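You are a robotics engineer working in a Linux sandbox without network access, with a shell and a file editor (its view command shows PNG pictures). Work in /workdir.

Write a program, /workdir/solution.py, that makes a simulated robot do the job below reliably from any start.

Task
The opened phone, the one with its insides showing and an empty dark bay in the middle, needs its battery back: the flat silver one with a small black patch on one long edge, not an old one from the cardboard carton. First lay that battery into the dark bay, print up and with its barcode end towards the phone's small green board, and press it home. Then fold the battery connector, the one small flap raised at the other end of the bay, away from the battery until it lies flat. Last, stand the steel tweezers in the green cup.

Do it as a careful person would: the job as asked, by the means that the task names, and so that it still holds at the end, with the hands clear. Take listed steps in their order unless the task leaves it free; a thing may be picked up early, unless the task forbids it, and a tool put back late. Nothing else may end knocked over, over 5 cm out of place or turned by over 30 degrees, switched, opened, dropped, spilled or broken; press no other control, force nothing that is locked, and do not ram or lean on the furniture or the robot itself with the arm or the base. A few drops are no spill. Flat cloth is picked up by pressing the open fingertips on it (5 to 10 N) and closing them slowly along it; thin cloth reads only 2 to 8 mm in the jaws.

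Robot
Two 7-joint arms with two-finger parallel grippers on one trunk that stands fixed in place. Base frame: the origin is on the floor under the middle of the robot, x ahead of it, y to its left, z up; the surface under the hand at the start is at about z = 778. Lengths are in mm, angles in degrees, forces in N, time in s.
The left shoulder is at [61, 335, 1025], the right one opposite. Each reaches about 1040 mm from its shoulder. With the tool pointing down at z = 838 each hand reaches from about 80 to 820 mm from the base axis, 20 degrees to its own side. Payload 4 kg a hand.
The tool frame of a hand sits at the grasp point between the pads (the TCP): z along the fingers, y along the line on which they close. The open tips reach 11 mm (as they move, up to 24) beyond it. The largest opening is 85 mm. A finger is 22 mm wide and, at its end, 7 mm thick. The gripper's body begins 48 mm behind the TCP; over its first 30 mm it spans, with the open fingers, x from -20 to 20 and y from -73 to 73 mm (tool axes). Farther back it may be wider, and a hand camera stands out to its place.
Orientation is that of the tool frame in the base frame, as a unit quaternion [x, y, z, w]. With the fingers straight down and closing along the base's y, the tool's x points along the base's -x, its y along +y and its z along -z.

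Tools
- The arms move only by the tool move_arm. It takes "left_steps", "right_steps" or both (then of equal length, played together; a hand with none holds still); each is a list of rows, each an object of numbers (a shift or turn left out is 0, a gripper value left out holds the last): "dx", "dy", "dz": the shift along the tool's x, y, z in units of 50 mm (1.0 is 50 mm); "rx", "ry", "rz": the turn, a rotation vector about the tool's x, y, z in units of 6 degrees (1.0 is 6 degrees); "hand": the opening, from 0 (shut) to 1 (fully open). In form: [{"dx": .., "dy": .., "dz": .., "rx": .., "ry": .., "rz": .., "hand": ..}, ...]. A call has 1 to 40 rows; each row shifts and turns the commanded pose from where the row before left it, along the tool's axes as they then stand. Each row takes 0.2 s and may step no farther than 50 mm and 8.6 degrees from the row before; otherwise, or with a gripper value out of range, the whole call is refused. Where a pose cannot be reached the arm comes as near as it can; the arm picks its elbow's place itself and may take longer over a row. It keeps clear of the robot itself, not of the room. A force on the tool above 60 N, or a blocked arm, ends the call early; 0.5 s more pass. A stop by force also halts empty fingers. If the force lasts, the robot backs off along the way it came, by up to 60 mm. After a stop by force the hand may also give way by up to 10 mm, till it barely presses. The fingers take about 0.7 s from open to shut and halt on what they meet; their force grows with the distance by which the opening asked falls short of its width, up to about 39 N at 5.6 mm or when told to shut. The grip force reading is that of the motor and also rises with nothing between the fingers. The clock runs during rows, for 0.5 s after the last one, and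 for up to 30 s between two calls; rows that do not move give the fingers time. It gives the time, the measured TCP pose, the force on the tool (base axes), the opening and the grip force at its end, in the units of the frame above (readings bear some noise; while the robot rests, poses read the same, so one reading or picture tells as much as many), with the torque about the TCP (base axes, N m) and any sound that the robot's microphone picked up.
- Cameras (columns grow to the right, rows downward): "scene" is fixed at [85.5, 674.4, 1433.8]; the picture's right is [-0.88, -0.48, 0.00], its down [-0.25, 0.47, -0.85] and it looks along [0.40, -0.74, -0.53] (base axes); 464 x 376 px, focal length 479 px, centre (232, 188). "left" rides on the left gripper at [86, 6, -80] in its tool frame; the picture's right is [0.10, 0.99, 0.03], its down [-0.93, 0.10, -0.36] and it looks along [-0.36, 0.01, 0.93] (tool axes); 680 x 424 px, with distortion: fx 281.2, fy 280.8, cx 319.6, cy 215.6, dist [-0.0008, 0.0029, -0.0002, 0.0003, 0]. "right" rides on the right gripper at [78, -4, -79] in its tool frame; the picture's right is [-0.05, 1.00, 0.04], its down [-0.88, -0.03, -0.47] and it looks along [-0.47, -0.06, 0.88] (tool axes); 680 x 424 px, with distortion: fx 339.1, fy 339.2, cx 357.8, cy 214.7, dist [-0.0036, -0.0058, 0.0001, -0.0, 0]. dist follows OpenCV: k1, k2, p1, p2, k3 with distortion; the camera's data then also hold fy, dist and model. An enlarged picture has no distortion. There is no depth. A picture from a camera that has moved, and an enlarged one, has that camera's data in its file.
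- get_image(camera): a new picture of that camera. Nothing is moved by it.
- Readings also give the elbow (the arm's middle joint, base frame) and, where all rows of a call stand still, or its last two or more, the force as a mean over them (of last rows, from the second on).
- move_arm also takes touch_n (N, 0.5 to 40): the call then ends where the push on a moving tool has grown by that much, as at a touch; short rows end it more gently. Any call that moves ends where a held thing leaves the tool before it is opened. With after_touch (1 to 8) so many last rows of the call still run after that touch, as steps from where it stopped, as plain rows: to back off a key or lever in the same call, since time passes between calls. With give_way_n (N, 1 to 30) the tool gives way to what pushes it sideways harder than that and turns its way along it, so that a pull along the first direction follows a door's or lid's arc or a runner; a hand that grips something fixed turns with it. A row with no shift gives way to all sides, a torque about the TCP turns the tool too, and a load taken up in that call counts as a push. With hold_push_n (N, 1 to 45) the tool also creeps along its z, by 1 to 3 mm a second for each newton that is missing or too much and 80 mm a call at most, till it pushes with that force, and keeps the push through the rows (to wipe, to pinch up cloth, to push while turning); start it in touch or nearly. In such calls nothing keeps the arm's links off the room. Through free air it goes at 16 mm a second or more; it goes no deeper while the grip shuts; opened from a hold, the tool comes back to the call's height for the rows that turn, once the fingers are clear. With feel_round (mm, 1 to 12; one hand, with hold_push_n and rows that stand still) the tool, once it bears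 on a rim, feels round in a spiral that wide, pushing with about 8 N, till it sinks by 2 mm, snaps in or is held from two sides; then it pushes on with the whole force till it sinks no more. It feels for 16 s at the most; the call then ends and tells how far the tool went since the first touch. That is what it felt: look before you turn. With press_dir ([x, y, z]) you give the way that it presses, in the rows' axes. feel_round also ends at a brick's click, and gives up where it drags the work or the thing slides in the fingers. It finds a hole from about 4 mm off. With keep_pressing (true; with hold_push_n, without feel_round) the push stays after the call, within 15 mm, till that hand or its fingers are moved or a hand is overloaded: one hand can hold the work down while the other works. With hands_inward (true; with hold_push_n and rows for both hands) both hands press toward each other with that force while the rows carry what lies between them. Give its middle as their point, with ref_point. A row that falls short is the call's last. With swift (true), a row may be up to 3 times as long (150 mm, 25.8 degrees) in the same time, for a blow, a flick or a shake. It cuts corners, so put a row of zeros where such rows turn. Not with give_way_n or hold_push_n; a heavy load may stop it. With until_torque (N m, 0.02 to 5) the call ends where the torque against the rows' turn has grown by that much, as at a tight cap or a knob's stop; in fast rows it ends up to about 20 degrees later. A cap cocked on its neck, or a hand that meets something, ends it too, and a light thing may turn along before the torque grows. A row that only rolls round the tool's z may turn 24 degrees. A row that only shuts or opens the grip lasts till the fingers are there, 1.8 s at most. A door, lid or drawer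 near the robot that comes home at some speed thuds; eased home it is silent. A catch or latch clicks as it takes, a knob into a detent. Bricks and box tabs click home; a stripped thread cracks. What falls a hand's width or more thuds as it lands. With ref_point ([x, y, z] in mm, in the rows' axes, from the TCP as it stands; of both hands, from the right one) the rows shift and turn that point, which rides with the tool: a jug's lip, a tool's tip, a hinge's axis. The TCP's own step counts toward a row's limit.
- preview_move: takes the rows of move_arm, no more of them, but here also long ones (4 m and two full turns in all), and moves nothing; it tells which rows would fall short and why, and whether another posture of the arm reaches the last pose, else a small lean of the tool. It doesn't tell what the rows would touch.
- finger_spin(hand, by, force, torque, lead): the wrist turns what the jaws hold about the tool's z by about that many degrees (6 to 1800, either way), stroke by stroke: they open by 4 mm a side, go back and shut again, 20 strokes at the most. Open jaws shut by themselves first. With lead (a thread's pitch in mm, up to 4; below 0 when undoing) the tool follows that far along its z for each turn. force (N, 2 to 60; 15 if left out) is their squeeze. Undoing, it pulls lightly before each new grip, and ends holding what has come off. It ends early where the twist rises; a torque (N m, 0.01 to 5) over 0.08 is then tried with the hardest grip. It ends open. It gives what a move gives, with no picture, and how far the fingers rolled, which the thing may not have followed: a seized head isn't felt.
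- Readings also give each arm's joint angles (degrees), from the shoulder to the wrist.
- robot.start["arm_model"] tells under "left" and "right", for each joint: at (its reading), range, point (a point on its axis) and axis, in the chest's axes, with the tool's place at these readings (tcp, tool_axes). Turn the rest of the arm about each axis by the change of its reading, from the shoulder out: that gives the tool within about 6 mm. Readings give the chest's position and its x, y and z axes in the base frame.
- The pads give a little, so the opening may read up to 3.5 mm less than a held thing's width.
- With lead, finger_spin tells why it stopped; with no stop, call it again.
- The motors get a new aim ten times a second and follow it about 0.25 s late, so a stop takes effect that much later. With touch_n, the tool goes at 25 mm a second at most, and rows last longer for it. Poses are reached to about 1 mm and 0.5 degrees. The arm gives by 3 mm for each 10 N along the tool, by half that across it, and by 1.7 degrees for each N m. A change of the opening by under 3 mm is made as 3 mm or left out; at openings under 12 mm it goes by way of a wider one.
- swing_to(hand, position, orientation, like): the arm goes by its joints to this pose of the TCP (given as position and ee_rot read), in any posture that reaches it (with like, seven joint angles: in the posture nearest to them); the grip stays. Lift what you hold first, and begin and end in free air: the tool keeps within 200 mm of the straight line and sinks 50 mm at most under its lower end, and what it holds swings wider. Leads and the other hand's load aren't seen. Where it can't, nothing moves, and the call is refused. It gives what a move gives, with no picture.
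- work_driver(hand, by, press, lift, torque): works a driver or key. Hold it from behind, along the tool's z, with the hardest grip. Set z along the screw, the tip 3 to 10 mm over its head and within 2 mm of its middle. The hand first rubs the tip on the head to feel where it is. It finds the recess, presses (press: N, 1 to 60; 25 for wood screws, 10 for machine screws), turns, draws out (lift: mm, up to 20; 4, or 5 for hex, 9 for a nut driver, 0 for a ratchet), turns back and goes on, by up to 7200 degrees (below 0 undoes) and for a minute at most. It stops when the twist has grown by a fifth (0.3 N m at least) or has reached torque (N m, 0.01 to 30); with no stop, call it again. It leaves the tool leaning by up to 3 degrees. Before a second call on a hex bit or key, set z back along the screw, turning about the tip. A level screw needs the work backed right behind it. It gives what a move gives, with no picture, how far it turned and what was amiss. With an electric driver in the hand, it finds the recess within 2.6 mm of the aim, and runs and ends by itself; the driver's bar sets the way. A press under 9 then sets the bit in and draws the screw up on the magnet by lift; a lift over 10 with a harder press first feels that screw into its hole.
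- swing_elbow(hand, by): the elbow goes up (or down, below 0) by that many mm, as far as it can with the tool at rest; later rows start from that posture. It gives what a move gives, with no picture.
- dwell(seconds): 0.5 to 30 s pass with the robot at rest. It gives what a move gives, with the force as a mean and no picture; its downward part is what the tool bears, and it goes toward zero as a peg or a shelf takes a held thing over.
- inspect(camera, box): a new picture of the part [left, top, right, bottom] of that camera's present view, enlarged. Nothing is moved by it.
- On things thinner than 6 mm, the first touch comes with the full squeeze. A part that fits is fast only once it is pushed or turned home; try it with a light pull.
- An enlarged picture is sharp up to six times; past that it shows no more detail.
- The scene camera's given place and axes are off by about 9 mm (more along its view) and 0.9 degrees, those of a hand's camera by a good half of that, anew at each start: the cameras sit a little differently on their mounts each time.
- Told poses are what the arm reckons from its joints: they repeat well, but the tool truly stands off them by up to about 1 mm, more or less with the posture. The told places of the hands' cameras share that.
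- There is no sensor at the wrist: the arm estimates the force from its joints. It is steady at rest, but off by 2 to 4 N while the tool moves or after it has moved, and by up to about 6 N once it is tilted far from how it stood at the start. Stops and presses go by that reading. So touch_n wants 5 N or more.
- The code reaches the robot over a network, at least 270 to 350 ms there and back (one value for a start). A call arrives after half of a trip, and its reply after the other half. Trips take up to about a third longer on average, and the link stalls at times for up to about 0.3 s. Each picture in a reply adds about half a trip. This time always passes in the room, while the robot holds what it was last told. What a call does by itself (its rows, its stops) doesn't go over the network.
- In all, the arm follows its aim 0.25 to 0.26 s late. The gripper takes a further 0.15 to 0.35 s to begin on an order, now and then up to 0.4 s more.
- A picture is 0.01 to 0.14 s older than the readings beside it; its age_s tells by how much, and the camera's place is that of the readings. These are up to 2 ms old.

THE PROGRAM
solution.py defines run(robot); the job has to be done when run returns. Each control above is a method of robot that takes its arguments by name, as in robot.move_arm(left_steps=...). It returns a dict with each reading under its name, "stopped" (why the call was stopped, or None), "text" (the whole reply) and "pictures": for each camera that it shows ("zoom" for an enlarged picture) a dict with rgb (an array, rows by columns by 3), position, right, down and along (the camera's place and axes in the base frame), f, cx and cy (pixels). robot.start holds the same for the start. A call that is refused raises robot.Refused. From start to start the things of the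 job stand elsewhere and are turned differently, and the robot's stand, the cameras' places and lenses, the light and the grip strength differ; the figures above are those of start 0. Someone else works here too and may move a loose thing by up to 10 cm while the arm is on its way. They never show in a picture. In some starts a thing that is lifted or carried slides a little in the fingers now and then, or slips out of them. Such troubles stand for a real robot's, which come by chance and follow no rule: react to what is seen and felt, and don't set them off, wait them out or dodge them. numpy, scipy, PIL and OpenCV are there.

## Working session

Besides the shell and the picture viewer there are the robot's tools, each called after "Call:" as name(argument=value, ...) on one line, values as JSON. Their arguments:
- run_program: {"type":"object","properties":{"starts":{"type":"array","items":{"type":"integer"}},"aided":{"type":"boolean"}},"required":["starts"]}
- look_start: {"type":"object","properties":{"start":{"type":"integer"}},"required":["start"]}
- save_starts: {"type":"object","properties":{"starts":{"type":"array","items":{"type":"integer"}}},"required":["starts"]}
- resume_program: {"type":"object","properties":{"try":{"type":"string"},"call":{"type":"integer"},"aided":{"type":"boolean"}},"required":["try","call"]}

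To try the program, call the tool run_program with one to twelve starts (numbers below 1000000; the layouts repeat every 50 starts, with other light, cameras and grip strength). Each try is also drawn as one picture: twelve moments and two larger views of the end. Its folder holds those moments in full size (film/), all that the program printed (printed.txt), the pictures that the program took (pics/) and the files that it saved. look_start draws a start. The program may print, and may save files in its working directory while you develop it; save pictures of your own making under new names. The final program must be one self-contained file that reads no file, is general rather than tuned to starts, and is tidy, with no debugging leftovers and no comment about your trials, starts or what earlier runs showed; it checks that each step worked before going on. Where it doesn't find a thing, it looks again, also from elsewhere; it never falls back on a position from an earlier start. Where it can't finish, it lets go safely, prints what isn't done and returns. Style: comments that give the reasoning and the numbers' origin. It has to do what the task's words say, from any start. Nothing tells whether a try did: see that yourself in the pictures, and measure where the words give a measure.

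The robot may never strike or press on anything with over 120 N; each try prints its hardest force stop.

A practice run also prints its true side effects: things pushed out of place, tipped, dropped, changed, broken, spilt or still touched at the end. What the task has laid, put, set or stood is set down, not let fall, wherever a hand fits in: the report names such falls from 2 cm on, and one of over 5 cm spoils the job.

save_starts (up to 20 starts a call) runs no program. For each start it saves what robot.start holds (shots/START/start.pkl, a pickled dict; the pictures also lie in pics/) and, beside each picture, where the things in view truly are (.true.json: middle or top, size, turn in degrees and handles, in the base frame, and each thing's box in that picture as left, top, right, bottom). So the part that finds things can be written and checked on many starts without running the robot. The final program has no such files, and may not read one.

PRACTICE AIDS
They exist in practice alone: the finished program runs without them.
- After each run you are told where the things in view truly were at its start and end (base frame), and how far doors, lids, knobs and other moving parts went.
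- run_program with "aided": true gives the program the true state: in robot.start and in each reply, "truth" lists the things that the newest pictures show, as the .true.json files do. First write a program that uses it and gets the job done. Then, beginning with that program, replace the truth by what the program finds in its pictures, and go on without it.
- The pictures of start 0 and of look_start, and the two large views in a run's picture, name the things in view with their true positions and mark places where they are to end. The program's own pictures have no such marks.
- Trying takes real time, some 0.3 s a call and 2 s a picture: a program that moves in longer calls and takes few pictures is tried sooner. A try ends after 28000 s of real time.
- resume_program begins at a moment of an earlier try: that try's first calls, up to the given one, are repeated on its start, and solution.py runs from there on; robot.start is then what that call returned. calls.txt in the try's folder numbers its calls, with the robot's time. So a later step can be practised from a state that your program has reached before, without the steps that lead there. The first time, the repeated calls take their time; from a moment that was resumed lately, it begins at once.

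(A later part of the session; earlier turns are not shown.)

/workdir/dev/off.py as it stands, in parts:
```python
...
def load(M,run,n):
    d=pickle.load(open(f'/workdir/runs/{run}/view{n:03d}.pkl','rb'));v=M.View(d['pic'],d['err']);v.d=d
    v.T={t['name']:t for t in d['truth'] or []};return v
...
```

View /workdir/v/a.png

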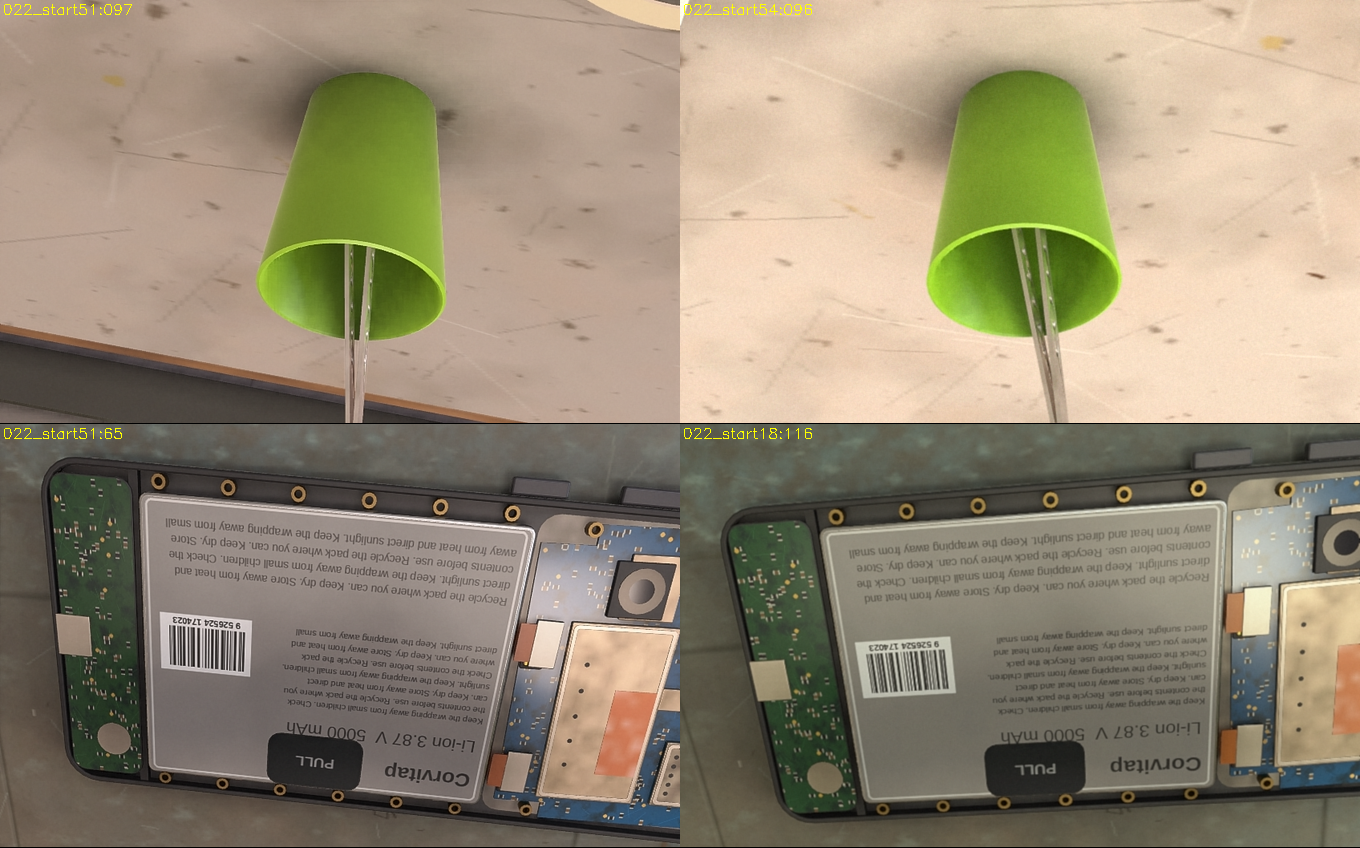

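Call:
run_program(starts=[52,56,57,58,1010,1011,1012,1013,1014,70015,70016,70017])

```text
start 52: the program ran to its end; ended at 203 s after 96 calls; force stops 0; side effects: none; picture: runs/023_start52/film.png
truly, at the start (base frame, mm): opened phone middle [481.0, 73.0, 793.0], turned -95.0 degrees; steel tweezers middle [504.0, -92.0, 794.0], turned 24.0 degrees; green cup middle [893.0, -180.0, 822.0], turned 105.0 degrees; taped camera module middle [477.0, 276.0, 906.0], turned -3.0 degrees; blue sticker middle [429.0, 282.0, 876.0], turned -3.0 degrees; lens sticker strip middle [525.0, 276.0, 870.0], turned -3.0 degrees; phone volume key middle [448.0, 121.0, 794.0], slid to -0.0 (shut 0.0, open 1.0); pry card middle [467.0, 178.0, 790.0], turned -13.0 degrees; phone power key middle [445.0, 94.0, 794.0], slid to -0.0 (shut 0.0, open 1.0); main board middle [486.0, 121.0, 794.0], turned -93.0 degrees; green display box middle [583.0, 338.0, 898.0], turned -93.0 degrees; display connector middle [476.0, 99.0, 795.0], turned to -0.0 degrees (shut 0.0, open 100.0); carded battery middle [572.0, 412.0, 951.0], turned -75.0 degrees; soldering iron middle [390.0, -265.0, 860.0], turned -177.0 degrees; green display box middle [583.0, 339.0, 858.0], turned -93.0 degrees; screen protector pack middle [588.0, 230.0, 800.0], turned -92.0 degrees
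truly, at the end (base frame, mm): opened phone middle [482.0, 73.0, 793.0], turned -95.0 degrees; steel tweezers middle [907.0, -182.0, 848.0], turned -176.0 degrees; green cup middle [892.0, -180.0, 822.0], turned 105.0 degrees; phone middle frame middle [617.0, -2.0, 804.0], turned -95.0 degrees; ribbon cable middle [630.0, -100.0, 792.0], turned -96.0 degrees; clear phone case middle [649.0, -48.0, 797.0], turned -94.0 degrees; thin tape roll middle [671.0, -131.0, 801.0], turned -121.0 degrees; carded battery middle [572.0, 412.0, 951.0], turned -75.0 degrees; grey screwdriver swivel cap middle [522.0, -134.0, 799.0], turned to 0.0 degrees (shut 0.0, open 360.0); rubber band middle [542.0, -124.0, 791.0], turned -93.0 degrees; sim tray middle [576.0, 22.0, 792.0], turned -78.0 degrees; pink screwdriver swivel cap middle [550.0, -163.0, 797.0], turned to 0.2 degrees (shut 0.0, open 360.0); silicone repair mat middle [558.0, 0.0, 789.0], turned -93.0 degrees; charging flex cable middle [628.0, -166.0, 793.0], turned -93.0 degrees; black charger middle [617.0, -190.0, 799.0], turned 7.0 degrees; phone back cover middle [579.0, 33.0, 791.0], turned -95.0 degrees
truly, parts that move: phone volume key slides from 0 (shut) to 1 (open) mm: -0 at the start, -0 to -0 on the way, -0 at the end; phone power key slides from 0 (shut) to 1 (open) mm: -0 at the start, -0 to -0 on the way, -0 at the end; display connector turns from 0 (shut) to 100 (open) degrees: -0 at the start, -0 to -0 on the way, -0 at the end; steel tweezers leg turns from 0 (shut) to 5 (open) degrees: -0 at the start, -0 to 5.1 on the way, -0 at the end; battery connector turns from 0 (shut) to 100 (open) degrees: 90.4 at the start, -0 to 90.4 on the way, -0 at the end; grey screwdriver swivel cap turns from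 0 (shut) to 360 (open) degrees: 0 at the start, 0 to 0 on the way, 0 at the end; pink screwdriver swivel cap turns from 0 (shut) to 360 (open) degrees: 0.2 at the start, 0.2 to 0.2 on the way, 0.2 at the end

start 56: the program ran to its end; ended at 215 s after 127 calls; force stops 0; side effects: none; picture: runs/023_start56/film.png
truly, at the start (base frame, mm): opened phone middle [451.0, 21.0, 794.0], turned -99.0 degrees; steel tweezers middle [467.0, -148.0, 795.0], turned 10.0 degrees; green cup middle [786.0, -193.0, 823.0], turned -46.0 degrees; taped camera module middle [458.0, 224.0, 908.0], turned -7.0 degrees; blue sticker middle [411.0, 232.0, 877.0], turned -7.0 degrees; soldering iron middle [340.0, -311.0, 862.0], turned -180.0 degrees; lens sticker strip middle [506.0, 221.0, 872.0], turned -7.0 degrees; phone volume key middle [420.0, 71.0, 795.0], slid to -0.0 (shut 0.0, open 1.0); display connector middle [447.0, 48.0, 796.0], turned to -0.0 degrees (shut 0.0, open 100.0); main board middle [458.0, 69.0, 795.0], turned -97.0 degrees; pry card middle [443.0, 127.0, 791.0], turned -17.0 degrees; green display box middle [568.0, 280.0, 899.0], turned -96.0 degrees; grey precision screwdriver middle [425.0, -190.0, 799.0], turned -177.0 degrees; carded battery middle [571.0, 351.0, 953.0], turned -120.0 degrees; phone battery middle [424.0, -105.0, 793.0], turned -96.0 degrees; pink precision screwdriver middle [448.0, -212.0, 798.0], turned 173.0 degrees
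truly, at the end (base frame, mm): opened phone middle [450.0, 21.0, 794.0], turned -99.0 degrees; steel tweezers middle [802.0, -194.0, 849.0], turned -174.0 degrees; green cup middle [786.0, -192.0, 823.0], turned -46.0 degrees; phone middle frame middle [582.0, -62.0, 805.0], turned -98.0 degrees; clear phone case middle [611.0, -110.0, 798.0], turned -98.0 degrees; sim tray middle [543.0, -36.0, 794.0], turned -82.0 degrees; phone back cover middle [546.0, -25.0, 793.0], turned -98.0 degrees; silicone repair mat middle [523.0, -56.0, 791.0], turned -97.0 degrees; ribbon cable middle [590.0, -161.0, 794.0], turned -100.0 degrees; dead circuit board middle [639.0, 13.0, 793.0], turned -97.0 degrees; thin tape roll middle [617.0, -205.0, 808.0], turned -97.0 degrees; masking tape roll middle [740.0, -76.0, 807.0], turned -97.0 degrees; board cover middle [547.0, 22.0, 794.0], turned -98.0 degrees; carded battery middle [571.0, 351.0, 953.0], turned -120.0 degrees; blue phone middle [736.0, -66.0, 792.0], turned -97.0 degrees; rubber band middle [500.0, -179.0, 792.0], turned -97.0 degrees
truly, parts that move: phone volume key slides from 0 (shut) to 1 (open) mm: -0 at the start, -0 to -0 on the way, -0 at the end; display connector turns from 0 (shut) to 100 (open) degrees: -0 at the start, -0 to -0 on the way, -0 at the end; steel tweezers leg turns from 0 (shut) to 5 (open) degrees: -0 at the start, -0 to 5.1 on the way, -0 at the end; grey screwdriver swivel cap turns from 0 (shut) to 360 (open) degrees: 0 at the start, 0 to 0 on the way, 0 at the end; phone power key slides from 0 (shut) to 1 (open) mm: -0 at the start, -0 to -0 on the way, -0 at the end; battery connector turns from 0 (shut) to 100 (open) degrees: 96 at the start, -0 to 96 on the way, -0 at the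 end; pink screwdriver swivel cap turns from 0 (shut) to 360 (open) degrees: 0.1 at the start, 0.1 to 0.1 on the way, 0.1 at the end

start 57: the program ran to its end; ended at 198 s after 101 calls; force stops 0; side effects: none; picture: runs/023_start57/film.png
truly, at the start (base frame, mm): opened phone middle [464.0, 66.0, 795.0], turned -89.0 degrees; battery connector middle [486.0, 87.0, 803.0], turned to 86.7 degrees (shut 0.0, open 100.0); steel tweezers middle [507.0, -97.0, 796.0], turned 19.0 degrees; green cup middle [908.0, -139.0, 824.0], turned 68.0 degrees; taped camera module middle [438.0, 268.0, 908.0], turned 3.0 degrees; blue sticker middle [390.0, 269.0, 878.0], turned 3.0 degrees; lens sticker strip middle [486.0, 273.0, 872.0], turned 3.0 degrees; soldering iron middle [407.0, -279.0, 862.0], turned -171.0 degrees; carded battery middle [531.0, 396.0, 953.0], turned -81.0 degrees; green display box middle [538.0, 341.0, 898.0], turned -87.0 degrees; green display box middle [538.0, 341.0, 859.0], turned -87.0 degrees; pry card middle [439.0, 170.0, 792.0], turned -7.0 degrees; phone volume key middle [425.0, 111.0, 796.0], slid to -0.0 (shut 0.0, open 1.0); soldering iron stand middle [441.0, -272.0, 829.0], turned -89.0 degrees; main board middle [463.0, 115.0, 796.0], turned -88.0 degrees; grey precision screwdriver middle [472.0, -146.0, 800.0], turned -168.0 degrees
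truly, at the end (base frame, mm): opened phone middle [464.0, 66.0, 795.0], turned -89.0 degrees; steel tweezers middle [924.0, -137.0, 849.0], turned -166.0 degrees; green cup middle [908.0, -138.0, 824.0], turned 68.0 degrees; carded battery middle [531.0, 396.0, 953.0], turned -81.0 degrees; phone middle frame middle [606.0, 6.0, 805.0], turned -89.0 degrees; thin tape roll middle [664.0, -130.0, 808.0], turned -88.0 degrees; ribbon cable middle [630.0, -91.0, 794.0], turned -91.0 degrees; clear phone case middle [642.0, -37.0, 799.0], turned -88.0 degrees; grey screwdriver swivel cap middle [525.0, -135.0, 801.0], turned to 0.0 degrees (shut 0.0, open 360.0); rubber band middle [544.0, -123.0, 793.0], turned -87.0 degrees; pink screwdriver swivel cap middle [556.0, -162.0, 799.0], turned to 0.1 degrees (shut 0.0, open 360.0); charging flex cable middle [634.0, -156.0, 795.0], turned -87.0 degrees; black charger middle [626.0, -181.0, 801.0], turned 12.0 degrees; sim tray middle [563.0, 25.0, 794.0], turned -73.0 degrees; silicone repair mat middle [547.0, 2.0, 791.0], turned -87.0 degrees; phone back cover middle [565.0, 37.0, 793.0], turned -89.0 degrees
truly, parts that move: battery connector turns from 0 (shut) to 100 (open) degrees: 86.7 at the start, -0 to 86.7 on the way, -0 at the end; phone volume key slides from 0 (shut) to 1 (open) mm: -0 at the start, -0 to -0 on the way, -0 at the end; phone power key slides from 0 (shut) to 1 (open) mm: -0 at the start, -0 to -0 on the way, -0 at the end; display connector turns from 0 (shut) to 100 (open) degrees: -0 at the start, -0 to -0 on the way, -0 at the end; steel tweezers leg turns from 0 (shut) to 5 (open) degrees: -0 at the start, -0 to 5.1 on the way, -0 at the end; grey screwdriver swivel cap turns from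 0 (shut) to 360 (open) degrees: 0 at the start, 0 to 0 on the way, 0 at the end; pink screwdriver swivel cap turns from 0 (shut) to 360 (open) degrees: 0.1 at the start, 0.1 to 0.1 on the way, 0.1 at the end

start 58: the program ran to its end; ended at 184 s after 97 calls; force stops 0; side effects: none; picture: runs/023_start58/film.png
truly, at the start (base frame, mm): opened phone middle [426.0, 99.0, 791.0], turned -85.0 degrees; battery connector middle [446.0, 121.0, 800.0], turned to 92.2 degrees (shut 0.0, open 100.0); steel tweezers middle [485.0, -67.0, 793.0], turned 25.0 degrees; green cup middle [954.0, -63.0, 821.0], turned 167.0 degrees; taped camera module middle [386.0, 298.0, 905.0], turned 7.0 degrees; soldering iron middle [396.0, -249.0, 859.0], turned -166.0 degrees; blue sticker middle [338.0, 296.0, 875.0], turned 7.0 degrees; lens sticker strip middle [433.0, 307.0, 869.0], turned 7.0 degrees; carded battery middle [463.0, 430.0, 950.0], turned -37.0 degrees; green display box middle [479.0, 378.0, 899.0], turned -83.0 degrees; grey precision screwdriver middle [451.0, -112.0, 797.0], turned -164.0 degrees; cleaning toothbrush middle [473.0, -153.0, 797.0], turned 6.0 degrees; flat black brush middle [498.0, -188.0, 799.0], turned 28.0 degrees; pink precision screwdriver middle [478.0, -127.0, 796.0], turned -173.0 degrees; soldering iron stand middle [430.0, -240.0, 826.0], turned -85.0 degrees; scrap circuit board middle [457.0, -201.0, 789.0], turned -83.0 degrees
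truly, at the end (base frame, mm): opened phone middle [426.0, 99.0, 791.0], turned -85.0 degrees; steel tweezers middle [970.0, -62.0, 846.0], turned -162.0 degrees; green cup middle [954.0, -63.0, 821.0], turned 167.0 degrees; carded battery middle [463.0, 430.0, 950.0], turned -37.0 degrees; thin tape roll middle [641.0, -82.0, 805.0], turned -83.0 degrees; ribbon cable middle [603.0, -45.0, 791.0], turned -86.0 degrees; black charger middle [607.0, -135.0, 798.0], turned 17.0 degrees; glue tube middle [611.0, -208.0, 828.0], turned 23.0 degrees; charging flex cable middle [613.0, -109.0, 792.0], turned -83.0 degrees; phone middle frame middle [572.0, 49.0, 802.0], turned -85.0 degrees; pink screwdriver swivel cap middle [536.0, -121.0, 796.0], turned to 0.2 degrees (shut 0.0, open 360.0); clear phone case middle [612.0, 10.0, 796.0], turned -84.0 degrees; green display box middle [479.0, 378.0, 899.0], turned -83.0 degrees; grey screwdriver swivel cap middle [504.0, -105.0, 798.0], turned to -45.0 degrees (shut 0.0, open 360.0); rubber band middle [521.0, -84.0, 790.0], turned -83.0 degrees; metal spudger middle [500.0, -116.0, 790.0], turned -164.0 degrees
truly, parts that move: battery connector turns from 0 (shut) to 100 (open) degrees: 92.2 at the start, -0 to 92.2 on the way, -0 at the end; grey screwdriver swivel cap turns from 0 (shut) to 360 (open) degrees: 0 at the start, -45 to 0 on the way, -45 at the end; display connector turns from 0 (shut) to 100 (open) degrees: -0 at the start, -0 to -0 on the way, -0 at the end; phone power key slides from 0 (shut) to 1 (open) mm: -0 at the start, -0 to -0 on the way, -0 at the end; steel tweezers leg turns from 0 (shut) to 5 (open) degrees: -0 at the start, -0 to 5.1 on the way, -0 at the end; phone volume key slides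 from 0 (shut) to 1 (open) mm: -0 at the start, -0 to -0 on the way, -0 at the end; pink screwdriver swivel cap turns from 0 (shut) to 360 (open) degrees: 0.2 at the start, 0.2 to 0.2 on the way, 0.2 at the end
setback: the battery is not in the fingers

start 1010: the program ran to its end; ended at 272 s after 161 calls; force stops 0; side effects: none; picture: runs/023_start1010/film.png
truly, at the start (base frame, mm): opened phone middle [407.0, 154.0, 793.0], turned -89.0 degrees; steel tweezers middle [455.0, -7.0, 794.0], turned 21.0 degrees; green cup middle [838.0, -27.0, 822.0], turned -94.0 degrees; taped camera module middle [381.0, 356.0, 906.0], turned 3.0 degrees; soldering iron middle [351.0, -191.0, 860.0], turned -171.0 degrees; blue sticker middle [333.0, 357.0, 876.0], turned 3.0 degrees; lens sticker strip middle [429.0, 361.0, 870.0], turned 3.0 degrees; carded battery middle [459.0, 485.0, 951.0], turned -77.0 degrees; green display box middle [480.0, 429.0, 899.0], turned -87.0 degrees; main board middle [406.0, 203.0, 794.0], turned -87.0 degrees; phone volume key middle [368.0, 199.0, 794.0], slid to -0.0 (shut 0.0, open 1.0); display connector middle [398.0, 180.0, 795.0], turned to -0.0 degrees (shut 0.0, open 100.0); green display box middle [480.0, 430.0, 859.0], turned -87.0 degrees; pry card middle [382.0, 258.0, 790.0], turned -7.0 degrees; grey precision screwdriver middle [416.0, -58.0, 798.0], turned -168.0 degrees; cleaning toothbrush middle [435.0, -101.0, 799.0], turned 1.0 degrees
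truly, at the end (base frame, mm): opened phone middle [407.0, 155.0, 793.0], turned -89.0 degrees; steel tweezers middle [853.0, -23.0, 848.0], turned -159.0 degrees; green cup middle [837.0, -27.0, 822.0], turned -94.0 degrees; carded battery middle [459.0, 485.0, 951.0], turned -77.0 degrees; glue tube middle [569.0, -165.0, 829.0], turned 19.0 degrees; thin tape roll middle [608.0, -42.0, 807.0], turned -88.0 degrees; black charger middle [570.0, -93.0, 800.0], turned 13.0 degrees; taped camera module middle [381.0, 356.0, 906.0], turned 3.0 degrees; charging flex cable middle [578.0, -67.0, 793.0], turned -87.0 degrees; green display box middle [480.0, 429.0, 899.0], turned -87.0 degrees; ribbon cable middle [573.0, -2.0, 792.0], turned -90.0 degrees; lilac cable box middle [586.0, -171.0, 802.0], turned -87.0 degrees; pink screwdriver swivel cap middle [500.0, -73.0, 797.0], turned to 0.2 degrees (shut 0.0, open 360.0); blue sticker middle [333.0, 357.0, 876.0], turned 3.0 degrees; clear phone case middle [586.0, 52.0, 797.0], turned -88.0 degrees; grey screwdriver swivel cap middle [469.0, -47.0, 799.0], turned to 0.0 degrees (shut 0.0, open 360.0)
truly, parts that move: phone volume key slides from 0 (shut) to 1 (open) mm: -0 at the start, -0 to -0 on the way, -0 at the end; display connector turns from 0 (shut) to 100 (open) degrees: -0 at the start, -0 to -0 on the way, -0 at the end; steel tweezers leg turns from 0 (shut) to 5 (open) degrees: -0 at the start, -0 to 5.1 on the way, -0 at the end; grey screwdriver swivel cap turns from 0 (shut) to 360 (open) degrees: 0 at the start, 0 to 0 on the way, 0 at the end; pink screwdriver swivel cap turns from 0 (shut) to 360 (open) degrees: 0.2 at the start, 0.2 to 0.2 on the way, 0.2 at the end; battery connector turns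 from 0 (shut) to 100 (open) degrees: 99.6 at the start, -0 to 99.6 on the way, -0 at the end; phone power key slides from 0 (shut) to 1 (open) mm: -0 at the start, -0 to -0 on the way, -0 at the end; sim tray catch slides from 0 (shut) to 1 (open) mm: -0 at the start, -0 to -0 on the way, -0 at the end

start 1011: the program ran to its end; ended at 243 s after 122 calls; force stops 0; side effects: none; picture: runs/023_start1011/film.png
truly, at the start (base frame, mm): opened phone middle [401.0, 50.0, 791.0], turned -96.0 degrees; battery connector middle [425.0, 67.0, 799.0], turned to 96.0 degrees (shut 0.0, open 100.0); steel tweezers middle [433.0, -123.0, 792.0], turned 8.0 degrees; green cup middle [825.0, -272.0, 820.0], turned 83.0 degrees; taped camera module middle [399.0, 253.0, 905.0], turned -4.0 degrees; lens sticker strip middle [447.0, 253.0, 868.0], turned -4.0 degrees; carded battery middle [493.0, 368.0, 950.0], turned -91.0 degrees; blue sticker middle [352.0, 260.0, 874.0], turned -4.0 degrees; green display box middle [506.0, 314.0, 896.0], turned -94.0 degrees; soldering iron middle [305.0, -286.0, 859.0], turned -177.0 degrees; grey screwdriver swivel cap middle [439.0, -157.0, 797.0], turned to 0.0 degrees (shut 0.0, open 360.0); grey precision screwdriver middle [385.0, -162.0, 796.0], turned -175.0 degrees; pink precision screwdriver middle [409.0, -183.0, 795.0], turned 176.0 degrees; pink screwdriver swivel cap middle [467.0, -187.0, 795.0], turned to 0.2 degrees (shut 0.0, open 360.0); cleaning toothbrush middle [399.0, -207.0, 797.0], turned -5.0 degrees; steel tweezers leg middle [433.0, -129.0, 792.0], turned to -0.0 degrees (shut 0.0, open 5.0)
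truly, at the end (base frame, mm): opened phone middle [401.0, 49.0, 791.0], turned -96.0 degrees; battery connector middle [425.0, 73.0, 793.0], turned to -0.0 degrees (shut 0.0, open 100.0); steel tweezers middle [841.0, -274.0, 846.0], turned -175.0 degrees; green cup middle [826.0, -272.0, 820.0], turned 83.0 degrees; carded battery middle [493.0, 368.0, 950.0], turned -91.0 degrees; phone middle frame middle [535.0, -27.0, 802.0], turned -96.0 degrees; clear phone case middle [567.0, -73.0, 795.0], turned -95.0 degrees; masking tape roll middle [694.0, -34.0, 804.0], turned -94.0 degrees; thin tape roll middle [577.0, -169.0, 804.0], turned -94.0 degrees; ribbon cable middle [547.0, -125.0, 791.0], turned -97.0 degrees; blue phone middle [690.0, -24.0, 789.0], turned -94.0 degrees; dead circuit board middle [589.0, 51.0, 790.0], turned -94.0 degrees; sim tray middle [495.0, -3.0, 791.0], turned -79.0 degrees; phone back cover middle [498.0, 9.0, 790.0], turned -96.0 degrees; charging flex cable middle [545.0, -191.0, 791.0], turned -94.0 degrees; silicone repair mat middle [477.0, -23.0, 788.0], turned -94.0 degrees
truly, parts that move: battery connector turns from 0 (shut) to 100 (open) degrees: 96 at the start, -0 to 96 on the way, -0 at the end; grey screwdriver swivel cap turns from 0 (shut) to 360 (open) degrees: 0 at the start, 0 to 0 on the way, 0 at the end; pink screwdriver swivel cap turns from 0 (shut) to 360 (open) degrees: 0.2 at the start, 0.2 to 0.2 on the way, 0.2 at the end; steel tweezers leg turns from 0 (shut) to 5 (open) degrees: -0 at the start, -0 to 5.1 on the way, -0 at the end; display connector turns from 0 (shut) to 100 (open) degrees: -0 at the start, -0 to -0 on the way, -0 at the end; phone power key slides from 0 (shut) to 1 (open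) mm: -0 at the start, -0 to -0 on the way, -0 at the end; phone volume key slides from 0 (shut) to 1 (open) mm: -0 at the start, -0 to -0 on the way, -0 at the end; sim tray catch slides from 0 (shut) to 1 (open) mm: -0 at the start, -0 to -0 on the way, -0 at the end
setback: a move was cut short: stopped in row 4 (right hand): the held thing left the tool; the commanded pose is now the measured one

start 1012: the program ran to its end; ended at 270 s after 164 calls; force stops 0; side effects: none; picture: runs/023_start1012/film.png
truly, at the start (base frame, mm): opened phone middle [329.0, 110.0, 781.0], turned -91.0 degrees; battery connector middle [352.0, 130.0, 790.0], turned to 88.8 degrees (shut 0.0, open 100.0); steel tweezers middle [372.0, -56.0, 783.0], turned 7.0 degrees; green cup middle [870.0, -62.0, 811.0], turned -70.0 degrees; taped camera module middle [311.0, 313.0, 895.0], turned 1.0 degrees; carded battery middle [397.0, 434.0, 940.0], turned -146.0 degrees; lens sticker strip middle [359.0, 316.0, 859.0], turned 1.0 degrees; green display box middle [413.0, 382.0, 885.0], turned -89.0 degrees; blue sticker middle [263.0, 315.0, 865.0], turned 1.0 degrees; green display box middle [413.0, 383.0, 846.0], turned -89.0 degrees; soldering iron middle [261.0, -232.0, 849.0], turned -173.0 degrees; flux pen middle [466.0, 230.0, 791.0], turned -1.0 degrees; screen protector pack middle [425.0, 274.0, 789.0], turned -88.0 degrees; wooden-handled pry stick middle [451.0, 230.0, 782.0], turned -2.0 degrees; grey screwdriver swivel cap middle [384.0, -93.0, 788.0], turned to 0.0 degrees (shut 0.0, open 360.0); grey precision screwdriver middle [331.0, -102.0, 787.0], turned -170.0 degrees
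truly, at the end (base frame, mm): opened phone middle [329.0, 110.0, 781.0], turned -91.0 degrees; steel tweezers middle [885.0, -59.0, 837.0], turned -163.0 degrees; green cup middle [869.0, -62.0, 811.0], turned -70.0 degrees; carded battery middle [397.0, 434.0, 940.0], turned -146.0 degrees; thin tape roll middle [532.0, -72.0, 790.0], turned -114.0 degrees; green display box middle [413.0, 382.0, 885.0], turned -89.0 degrees; masking tape roll middle [628.0, 51.0, 795.0], turned -89.0 degrees; ribbon cable middle [490.0, -52.0, 781.0], turned -92.0 degrees; clear phone case middle [505.0, 1.0, 785.0], turned -90.0 degrees; charging flex cable middle [492.0, -117.0, 782.0], turned -89.0 degrees; glue tube middle [480.0, -215.0, 817.0], turned 17.0 degrees; black charger middle [483.0, -142.0, 788.0], turned 11.0 degrees; blue phone middle [623.0, 61.0, 780.0], turned -89.0 degrees; phone middle frame middle [469.0, 45.0, 792.0], turned -91.0 degrees; taped camera module middle [311.0, 313.0, 895.0], turned 1.0 degrees; green display box middle [413.0, 383.0, 846.0], turned -89.0 degrees
truly, parts that move: battery connector turns from 0 (shut) to 100 (open) degrees: 88.8 at the start, -0 to 88.8 on the way, -0 at the end; grey screwdriver swivel cap turns from 0 (shut) to 360 (open) degrees: 0 at the start, 0 to 0 on the way, 0 at the end; steel tweezers leg turns from 0 (shut) to 5 (open) degrees: -0 at the start, -0 to 5.1 on the way, -0 at the end; pink screwdriver swivel cap turns from 0 (shut) to 360 (open) degrees: 0.1 at the start, 0.1 to 0.1 on the way, 0.1 at the end; display connector turns from 0 (shut) to 100 (open) degrees: -0 at the start, -0 to -0 on the way, -0 at the end; sim tray catch slides from 0 (shut) to 1 (open) mm: -0 at the start, -0 to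 -0 on the way, -0 at the end; phone power key slides from 0 (shut) to 1 (open) mm: -0 at the start, -0 to -0 on the way, -0 at the end; phone volume key slides from 0 (shut) to 1 (open) mm: -0 at the start, -0 to -0 on the way, -0 at the end

start 1013: the program ran to its end; ended at 191 s after 95 calls; force stops 0; side effects: none; picture: runs/023_start1013/film.png
truly, at the start (base frame, mm): opened phone middle [404.0, 93.0, 788.0], turned -96.0 degrees; battery connector middle [428.0, 110.0, 796.0], turned to 99.4 degrees (shut 0.0, open 100.0); steel tweezers middle [430.0, -82.0, 790.0], turned 9.0 degrees; green cup middle [804.0, -94.0, 817.0], turned -161.0 degrees; carded battery middle [497.0, 412.0, 947.0], turned -79.0 degrees; taped camera module middle [402.0, 296.0, 902.0], turned -4.0 degrees; green display box middle [509.0, 357.0, 893.0], turned -93.0 degrees; lens sticker strip middle [450.0, 296.0, 866.0], turned -4.0 degrees; blue sticker middle [354.0, 303.0, 871.0], turned -4.0 degrees; green display box middle [509.0, 358.0, 853.0], turned -94.0 degrees; soldering iron middle [309.0, -243.0, 856.0], turned -177.0 degrees; green display box middle [509.0, 359.0, 814.0], turned -94.0 degrees; pink precision screwdriver middle [412.0, -139.0, 792.0], turned 176.0 degrees; grey screwdriver swivel cap middle [442.0, -114.0, 794.0], turned to 0.0 degrees (shut 0.0, open 360.0); flat black brush middle [421.0, -203.0, 796.0], turned 17.0 degrees; cleaning toothbrush middle [403.0, -164.0, 794.0], turned -5.0 degrees
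truly, at the end (base frame, mm): opened phone middle [404.0, 93.0, 788.0], turned -96.0 degrees; battery connector middle [429.0, 117.0, 790.0], turned to -0.0 degrees (shut 0.0, open 100.0); steel tweezers middle [819.0, -93.0, 843.0], turned -163.0 degrees; green cup middle [803.0, -94.0, 817.0], turned -161.0 degrees; carded battery middle [497.0, 412.0, 947.0], turned -79.0 degrees; thin tape roll middle [581.0, -125.0, 801.0], turned -94.0 degrees; clear phone case middle [570.0, -30.0, 792.0], turned -95.0 degrees; phone middle frame middle [538.0, 17.0, 799.0], turned -96.0 degrees; ribbon cable middle [551.0, -82.0, 788.0], turned -97.0 degrees; charging flex cable middle [548.0, -147.0, 789.0], turned -94.0 degrees; masking tape roll middle [709.0, 4.0, 801.0], turned -88.0 degrees; black charger middle [537.0, -171.0, 795.0], turned 6.0 degrees; taped camera module middle [402.0, 296.0, 902.0], turned -4.0 degrees; glue tube middle [528.0, -243.0, 823.0], turned 12.0 degrees; blue phone middle [703.0, 13.0, 787.0], turned -88.0 degrees; pink screwdriver swivel cap middle [470.0, -144.0, 793.0], turned to 0.1 degrees (shut 0.0, open 360.0)
truly, parts that move: battery connector turns from 0 (shut) to 100 (open) degrees: 99.4 at the start, -0 to 99.4 on the way, -0 at the end; grey screwdriver swivel cap turns from 0 (shut) to 360 (open) degrees: 0 at the start, 0 to 0 on the way, 0 at the end; pink screwdriver swivel cap turns from 0 (shut) to 360 (open) degrees: 0.1 at the start, 0.1 to 0.1 on the way, 0.1 at the end; steel tweezers leg turns from 0 (shut) to 5 (open) degrees: -0 at the start, -0 to 5.1 on the way, -0 at the end; display connector turns from 0 (shut) to 100 (open) degrees: -0 at the start, -0 to -0 on the way, -0 at the end; phone power key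 slides from 0 (shut) to 1 (open) mm: -0 at the start, -0 to -0 on the way, -0 at the end; phone volume key slides from 0 (shut) to 1 (open) mm: -0 at the start, -0 to -0 on the way, -0 at the end

start 1014: the program ran to its end; ended at 212 s after 108 calls; force stops 0; side effects: none; picture: runs/023_start1014/film.png
truly, at the start (base frame, mm): opened phone middle [400.0, 81.0, 792.0], turned -96.0 degrees; battery connector middle [424.0, 99.0, 800.0], turned to 93.3 degrees (shut 0.0, open 100.0); steel tweezers middle [427.0, -94.0, 794.0], turned 11.0 degrees; green cup middle [841.0, -230.0, 821.0], turned 89.0 degrees; taped camera module middle [397.0, 284.0, 906.0], turned -4.0 degrees; lens sticker strip middle [446.0, 284.0, 870.0], turned -4.0 degrees; blue sticker middle [350.0, 291.0, 876.0], turned -4.0 degrees; soldering iron middle [306.0, -255.0, 860.0], turned -177.0 degrees; green display box middle [504.0, 346.0, 900.0], turned -93.0 degrees; main board middle [405.0, 130.0, 793.0], turned -94.0 degrees; pry card middle [387.0, 187.0, 790.0], turned -14.0 degrees; display connector middle [395.0, 108.0, 794.0], turned to -0.0 degrees (shut 0.0, open 100.0); green display box middle [504.0, 347.0, 860.0], turned -93.0 degrees; phone volume key middle [367.0, 130.0, 793.0], slid to -0.0 (shut 0.0, open 1.0); carded battery middle [498.0, 422.0, 951.0], turned -120.0 degrees; old battery middle [393.0, -304.0, 815.0], turned -4.0 degrees
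truly, at the end (base frame, mm): opened phone middle [400.0, 81.0, 792.0], turned -96.0 degrees; battery connector middle [425.0, 105.0, 794.0], turned to -0.0 degrees (shut 0.0, open 100.0); steel tweezers middle [856.0, -230.0, 847.0], turned -174.0 degrees; green cup middle [841.0, -229.0, 821.0], turned 89.0 degrees; carded battery middle [498.0, 422.0, 951.0], turned -120.0 degrees; thin tape roll middle [578.0, -136.0, 806.0], turned -94.0 degrees; phone middle frame middle [535.0, 5.0, 803.0], turned -95.0 degrees; clear phone case middle [567.0, -41.0, 796.0], turned -95.0 degrees; ribbon cable middle [548.0, -93.0, 792.0], turned -97.0 degrees; masking tape roll middle [694.0, -1.0, 806.0], turned -94.0 degrees; charging flex cable middle [545.0, -158.0, 793.0], turned -94.0 degrees; black charger middle [534.0, -182.0, 799.0], turned 6.0 degrees; blue phone middle [690.0, 9.0, 791.0], turned -94.0 degrees; green display box middle [504.0, 346.0, 900.0], turned -93.0 degrees; taped camera module middle [397.0, 284.0, 906.0], turned -4.0 degrees; sim tray middle [495.0, 30.0, 792.0], turned -79.0 degrees
truly, parts that move: battery connector turns from 0 (shut) to 100 (open) degrees: 93.3 at the start, -0 to 93.3 on the way, -0 at the end; display connector turns from 0 (shut) to 100 (open) degrees: -0 at the start, -0 to -0 on the way, -0 at the end; phone volume key slides from 0 (shut) to 1 (open) mm: -0 at the start, -0 to -0 on the way, -0 at the end; phone power key slides from 0 (shut) to 1 (open) mm: -0 at the start, -0 to -0 on the way, -0 at the end; steel tweezers leg turns from 0 (shut) to 5 (open) degrees: -0 at the start, -0 to 5.1 on the way, -0 at the end; grey screwdriver swivel cap turns from 0 (shut) to 360 (open) degrees: 0 at the start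, 0 to 0 on the way, -0 at the end; pink screwdriver swivel cap turns from 0 (shut) to 360 (open) degrees: 0.1 at the start, 0.1 to 0.1 on the way, 0.1 at the end

start 70015: the program ran to its end; ended at 205 s after 109 calls; force stops 0; side effects: none; picture: runs/023_start70015/film.png
truly, at the start (base frame, mm): opened phone middle [461.0, 89.0, 788.0], turned -87.0 degrees; steel tweezers middle [508.0, -80.0, 789.0], turned 23.0 degrees; green cup middle [802.0, -59.0, 817.0], turned -124.0 degrees; taped camera module middle [428.0, 289.0, 902.0], turned 5.0 degrees; blue sticker middle [380.0, 288.0, 871.0], turned 5.0 degrees; lens sticker strip middle [476.0, 296.0, 866.0], turned 5.0 degrees; carded battery middle [504.0, 416.0, 947.0], turned -97.0 degrees; green display box middle [524.0, 366.0, 894.0], turned -85.0 degrees; soldering iron middle [419.0, -258.0, 856.0], turned -168.0 degrees; green display box middle [524.0, 367.0, 854.0], turned -85.0 degrees; pry card middle [433.0, 191.0, 785.0], turned -5.0 degrees; phone volume key middle [421.0, 132.0, 789.0], slid to -0.0 (shut 0.0, open 1.0); main board middle [459.0, 138.0, 789.0], turned -85.0 degrees; display connector middle [452.0, 114.0, 790.0], turned to -0.0 degrees (shut 0.0, open 100.0); screen protector pack middle [544.0, 259.0, 796.0], turned -84.0 degrees; green display box middle [524.0, 367.0, 814.0], turned -85.0 degrees
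truly, at the end (base frame, mm): opened phone middle [462.0, 89.0, 788.0], turned -87.0 degrees; steel tweezers middle [816.0, -57.0, 844.0], turned -163.0 degrees; green cup middle [801.0, -60.0, 817.0], turned -124.0 degrees; carded battery middle [504.0, 416.0, 947.0], turned -97.0 degrees; thin tape roll middle [670.0, -99.0, 801.0], turned -85.0 degrees; phone middle frame middle [606.0, 34.0, 799.0], turned -87.0 degrees; ribbon cable middle [634.0, -61.0, 788.0], turned -88.0 degrees; pink screwdriver swivel cap middle [563.0, -135.0, 793.0], turned to 0.1 degrees (shut 0.0, open 360.0); grey screwdriver swivel cap middle [531.0, -111.0, 794.0], turned to -0.0 degrees (shut 0.0, open 360.0); black charger middle [634.0, -152.0, 795.0], turned 15.0 degrees; rubber band middle [550.0, -97.0, 786.0], turned -85.0 degrees; charging flex cable middle [641.0, -126.0, 789.0], turned -85.0 degrees; clear phone case middle [644.0, -7.0, 792.0], turned -86.0 degrees; glue tube middle [636.0, -224.0, 822.0], turned 21.0 degrees; metal spudger middle [528.0, -129.0, 786.0], turned -166.0 degrees; pink precision screwdriver middle [506.0, -140.0, 792.0], turned -175.0 degrees
truly, parts that move: phone volume key slides from 0 (shut) to 1 (open) mm: -0 at the start, -0 to -0 on the way, -0 at the end; display connector turns from 0 (shut) to 100 (open) degrees: -0 at the start, -0 to -0 on the way, -0 at the end; steel tweezers leg turns from 0 (shut) to 5 (open) degrees: -0 at the start, -0 to 5.1 on the way, -0 at the end; grey screwdriver swivel cap turns from 0 (shut) to 360 (open) degrees: 0 at the start, 0 to 0 on the way, -0 at the end; phone power key slides from 0 (shut) to 1 (open) mm: -0 at the start, -0 to -0 on the way, -0 at the end; battery connector turns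 from 0 (shut) to 100 (open) degrees: 96 at the start, -0 to 96 on the way, -0 at the end; pink screwdriver swivel cap turns from 0 (shut) to 360 (open) degrees: 0.1 at the start, 0.1 to 0.1 on the way, 0.1 at the end

start 70016: the program ran to its end; ended at 206 s after 115 calls; force stops 0; side effects: none; picture: runs/023_start70016/film.png
truly, at the start (base frame, mm): opened phone middle [460.0, 141.0, 786.0], turned -91.0 degrees; steel tweezers middle [500.0, -23.0, 788.0], turned 18.0 degrees; green cup middle [913.0, -165.0, 815.0], turned 20.0 degrees; taped camera module middle [439.0, 343.0, 900.0], turned 1.0 degrees; blue sticker middle [391.0, 345.0, 870.0], turned 1.0 degrees; lens sticker strip middle [487.0, 347.0, 864.0], turned 1.0 degrees; soldering iron middle [396.0, -203.0, 854.0], turned -172.0 degrees; green display box middle [541.0, 414.0, 894.0], turned -88.0 degrees; carded battery middle [525.0, 490.0, 945.0], turned -65.0 degrees; phone volume key middle [423.0, 186.0, 788.0], slid to -0.0 (shut 0.0, open 1.0); pry card middle [438.0, 245.0, 784.0], turned -9.0 degrees; green display box middle [541.0, 415.0, 854.0], turned -88.0 degrees; main board middle [461.0, 190.0, 788.0], turned -89.0 degrees; display connector middle [453.0, 167.0, 788.0], turned to -0.0 degrees (shut 0.0, open 100.0); grey precision screwdriver middle [464.0, -71.0, 792.0], turned -169.0 degrees; soldering iron stand middle [431.0, -197.0, 821.0], turned -91.0 degrees
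truly, at the end (base frame, mm): opened phone middle [461.0, 141.0, 786.0], turned -91.0 degrees; steel tweezers middle [928.0, -166.0, 841.0], turned -172.0 degrees; green cup middle [912.0, -165.0, 815.0], turned 21.0 degrees; carded battery middle [525.0, 490.0, 945.0], turned -65.0 degrees; glue tube middle [616.0, -183.0, 824.0], turned 17.0 degrees; black charger middle [617.0, -110.0, 793.0], turned 11.0 degrees; charging flex cable middle [626.0, -85.0, 787.0], turned -89.0 degrees; pink screwdriver swivel cap middle [548.0, -89.0, 791.0], turned to 0.1 degrees (shut 0.0, open 360.0); thin tape roll middle [674.0, -67.0, 795.0], turned -72.0 degrees; ribbon cable middle [623.0, -19.0, 786.0], turned -92.0 degrees; grey screwdriver swivel cap middle [517.0, -61.0, 792.0], turned to 0.0 degrees (shut 0.0, open 360.0); rubber band middle [537.0, -50.0, 784.0], turned -89.0 degrees; metal spudger middle [513.0, -81.0, 784.0], turned -170.0 degrees; taped camera module middle [439.0, 343.0, 900.0], turned 1.0 degrees; pink precision screwdriver middle [490.0, -90.0, 790.0], turned -179.0 degrees; lilac cable box middle [632.0, -189.0, 796.0], turned -89.0 degrees
truly, parts that move: phone volume key slides from 0 (shut) to 1 (open) mm: -0 at the start, -0 to -0 on the way, -0 at the end; display connector turns from 0 (shut) to 100 (open) degrees: -0 at the start, -0 to -0 on the way, -0 at the end; steel tweezers leg turns from 0 (shut) to 5 (open) degrees: -0 at the start, -0 to 5.1 on the way, -0 at the end; grey screwdriver swivel cap turns from 0 (shut) to 360 (open) degrees: 0 at the start, 0 to 0 on the way, 0 at the end; battery connector turns from 0 (shut) to 100 (open) degrees: 96 at the start, -0 to 96 on the way, -0 at the end; phone power key slides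 from 0 (shut) to 1 (open) mm: -0 at the start, -0 to -0 on the way, -0 at the end; sim tray catch slides from 0 (shut) to 1 (open) mm: -0 at the start, -0 to -0 on the way, -0 at the end; pink screwdriver swivel cap turns from 0 (shut) to 360 (open) degrees: 0.1 at the start, 0.1 to 0.1 on the way, 0.1 at the end

start 70017: the program ran to its end; ended at 249 s after 137 calls; force stops 0; side effects: none; picture: runs/023_start70017/film.png
truly, at the start (base frame, mm): opened phone middle [455.0, 118.0, 783.0], turned -86.0 degrees; battery connector middle [475.0, 140.0, 791.0], turned to 96.0 degrees (shut 0.0, open 100.0); steel tweezers middle [500.0, -46.0, 784.0], turned 21.0 degrees; green cup middle [922.0, 137.0, 812.0], turned 124.0 degrees; taped camera module middle [416.0, 317.0, 897.0], turned 6.0 degrees; lens sticker strip middle [463.0, 326.0, 860.0], turned 6.0 degrees; green display box middle [510.0, 397.0, 892.0], turned -83.0 degrees; carded battery middle [487.0, 461.0, 942.0], turned -142.0 degrees; soldering iron middle [422.0, -230.0, 851.0], turned -167.0 degrees; blue sticker middle [368.0, 315.0, 866.0], turned 6.0 degrees; green display box middle [510.0, 398.0, 851.0], turned -83.0 degrees; grey precision screwdriver middle [478.0, -93.0, 788.0], turned -164.0 degrees; pink precision screwdriver middle [505.0, -109.0, 787.0], turned -174.0 degrees; cleaning toothbrush middle [500.0, -134.0, 789.0], turned 5.0 degrees; flat black brush middle [525.0, -170.0, 790.0], turned 27.0 degrees; grey screwdriver swivel cap middle [530.0, -78.0, 789.0], turned to 0.0 degrees (shut 0.0, open 360.0)
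truly, at the end (base frame, mm): opened phone middle [455.0, 118.0, 783.0], turned -86.0 degrees; battery connector middle [475.0, 146.0, 785.0], turned to -0.0 degrees (shut 0.0, open 100.0); steel tweezers middle [937.0, 142.0, 838.0], turned -151.0 degrees; green cup middle [922.0, 137.0, 812.0], turned 124.0 degrees; carded battery middle [487.0, 461.0, 942.0], turned -142.0 degrees; phone middle frame middle [601.0, 67.0, 794.0], turned -85.0 degrees; clear phone case middle [640.0, 28.0, 787.0], turned -85.0 degrees; sim tray middle [557.0, 84.0, 783.0], turned -69.0 degrees; phone back cover middle [558.0, 96.0, 782.0], turned -85.0 degrees; silicone repair mat middle [543.0, 60.0, 780.0], turned -84.0 degrees; ribbon cable middle [631.0, -27.0, 783.0], turned -87.0 degrees; dead circuit board middle [640.0, 153.0, 782.0], turned -84.0 degrees; board cover middle [549.0, 141.0, 783.0], turned -85.0 degrees; taped camera module middle [416.0, 317.0, 897.0], turned 6.0 degrees; green display box middle [510.0, 397.0, 892.0], turned -83.0 degrees; rubber band middle [548.0, -66.0, 781.0], turned -84.0 degrees
truly, parts that move: battery connector turns from 0 (shut) to 100 (open) degrees: 96 at the start, -0 to 96 on the way, -0 at the end; grey screwdriver swivel cap turns from 0 (shut) to 360 (open) degrees: 0 at the start, 0 to 0 on the way, 0 at the end; steel tweezers leg turns from 0 (shut) to 5 (open) degrees: -0 at the start, -0 to 5.1 on the way, 5.1 at the end; phone power key slides from 0 (shut) to 1 (open) mm: -0 at the start, -0 to -0 on the way, -0 at the end; display connector turns from 0 (shut) to 100 (open) degrees: -0 at the start, -0 to -0 on the way, -0 at the end; phone volume key slides from 0 (shut) to 1 (open) mm: -0 at the start, -0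 to -0 on the way, -0 at the end; pink screwdriver swivel cap turns from 0 (shut) to 360 (open) degrees: 0.1 at the start, 0.1 to 0.1 on the way, 0.1 at the end
```

```bash
cd /workdir; python3 - <<'E'
import json
for s in (52,1012,18,70016,57):
    for c in('scene','right','left'):
        for t in json.load(open(f'shots/{s}/pics/000_{c}.true.json'))['things']:
            if t['name']=='thin tape roll':print(s,c,t['centre'],t['yaw'],t.get('tilt'))
E
for r in runs/022_* runs/023_*; do r=${r#runs/}; echo $r $(dev/lg $r | awk '/^== (calibrate|lay_battery|pick_battery|place_battery|push_battery|press_battery|fold_connector|stand_tweezers|pick_tweezers|carry_to_cup|put_in_cup)/{printf "%s:%d ", substr(n,1,5), c; n=$2; c=0} /^#/{c++} /^== seat_misses/{printf "."} END{printf "%s:%d", substr(n,1,5), c}'); done
```

```text
022_start18 :1 calib:9 lay_b:2 pick_:7 place:3 lay_b:2 pick_:7 place:3 lay_b:2 pick_:7 .....place:25 .press:8 fold_:7 stand:4 pick_:9 carry:3 put_i:6
022_start19 :1 calib:9 lay_b:2 pick_:8 place:3 lay_b:3 pick_:8 ....place:15 .press:7 fold_:7 stand:4 pick_:9 carry:3 put_i:6
022_start50 :1 calib:9 lay_b:2 pick_:7 place:3 lay_b:2 pick_:7 ......place:27 .press:8 fold_:7 stand:4 pick_:10 carry:3 put_i:6
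022_start51 :1 calib:9 lay_b:2 pick_:7 ...place:9 .press:7 fold_:7 stand:4 pick_:9 carry:3 put_i:6
022_start53 :1 calib:9 lay_b:2 pick_:7 .....place:26 .press:7 fold_:8 stand:4 pick_:9 carry:3 put_i:6
022_start54 :1 calib:9 lay_b:2 pick_:8 ..place:7 .press:8 fold_:7 stand:4 pick_:9 carry:3 put_i:6
022_start55 :1 calib:9 lay_b:2 pick_:8 .....place:37 .press:7 fold_:7 stand:4 pick_:9 carry:3 put_i:6
022_start59 :1 calib:9 lay_b:2 pick_:7 ..place:7 .press:7 fold_:11 stand:4 pick_:9 carry:3 put_i:6
023_start1010 :1 calib:9 lay_b:2 pick_:9 ........place:66 .press:7 fold_:7 stand:4 pick_:9 carry:3 put_i:6
023_start1011 :1 calib:9 lay_b:2 pick_:10 lay_b:5 pick_:7 ....place:12 .press:8 fold_:7 stand:4 pick_:9 carry:3 put_i:6
023_start1012 :1 calib:17 lay_b:4 pick_:7 .....place:34 .press:8 fold_:11 stand:4 pick_:9 carry:3 put_i:6
023_start1013 :1 calib:9 lay_b:2 pick_:7 ..place:7 .press:8 fold_:7 stand:4 pick_:9 carry:3 put_i:6
023_start1014 :1 calib:9 lay_b:2 pick_:9 ...place:17 .press:8 fold_:7 stand:4 pick_:9 carry:3 put_i:6
023_start52 :1 calib:9 lay_b:2 pick_:8 ..place:7 .press:7 fold_:7 stand:4 pick_:10 carry:3 put_i:6
023_start56 :1 calib:9 lay_b:2 pick_:7 .....place:35 .press:7 fold_:9 stand:4 pick_:9 carry:3 put_i:6
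023_start57 :1 calib:9 lay_b:2 pick_:7 ...place:11 .press:8 fold_:7 stand:4 pick_:10 carry:3 put_i:6
023_start58 :1 calib:9 lay_b:2 pick_:7 place:5 .lay_b:4 .press:7 fold_:7 stand:4 pick_:9 carry:3 put_i:6
023_start70015 :1 calib:9 lay_b:2 pick_:7 ....place:18 .press:8 fold_:7 stand:4 pick_:10 carry:3 put_i:6
023_start70016 :1 calib:9 lay_b:2 pick_:7 ....place:26 .press:7 fold_:7 stand:4 pick_:9 carry:3 put_i:6
023_start70017 :1 calib:9 lay_b:2 pick_:8 .....place:33 .press:8 fold_:7 stand:8 pick_:9 carry:3 put_i:10
```

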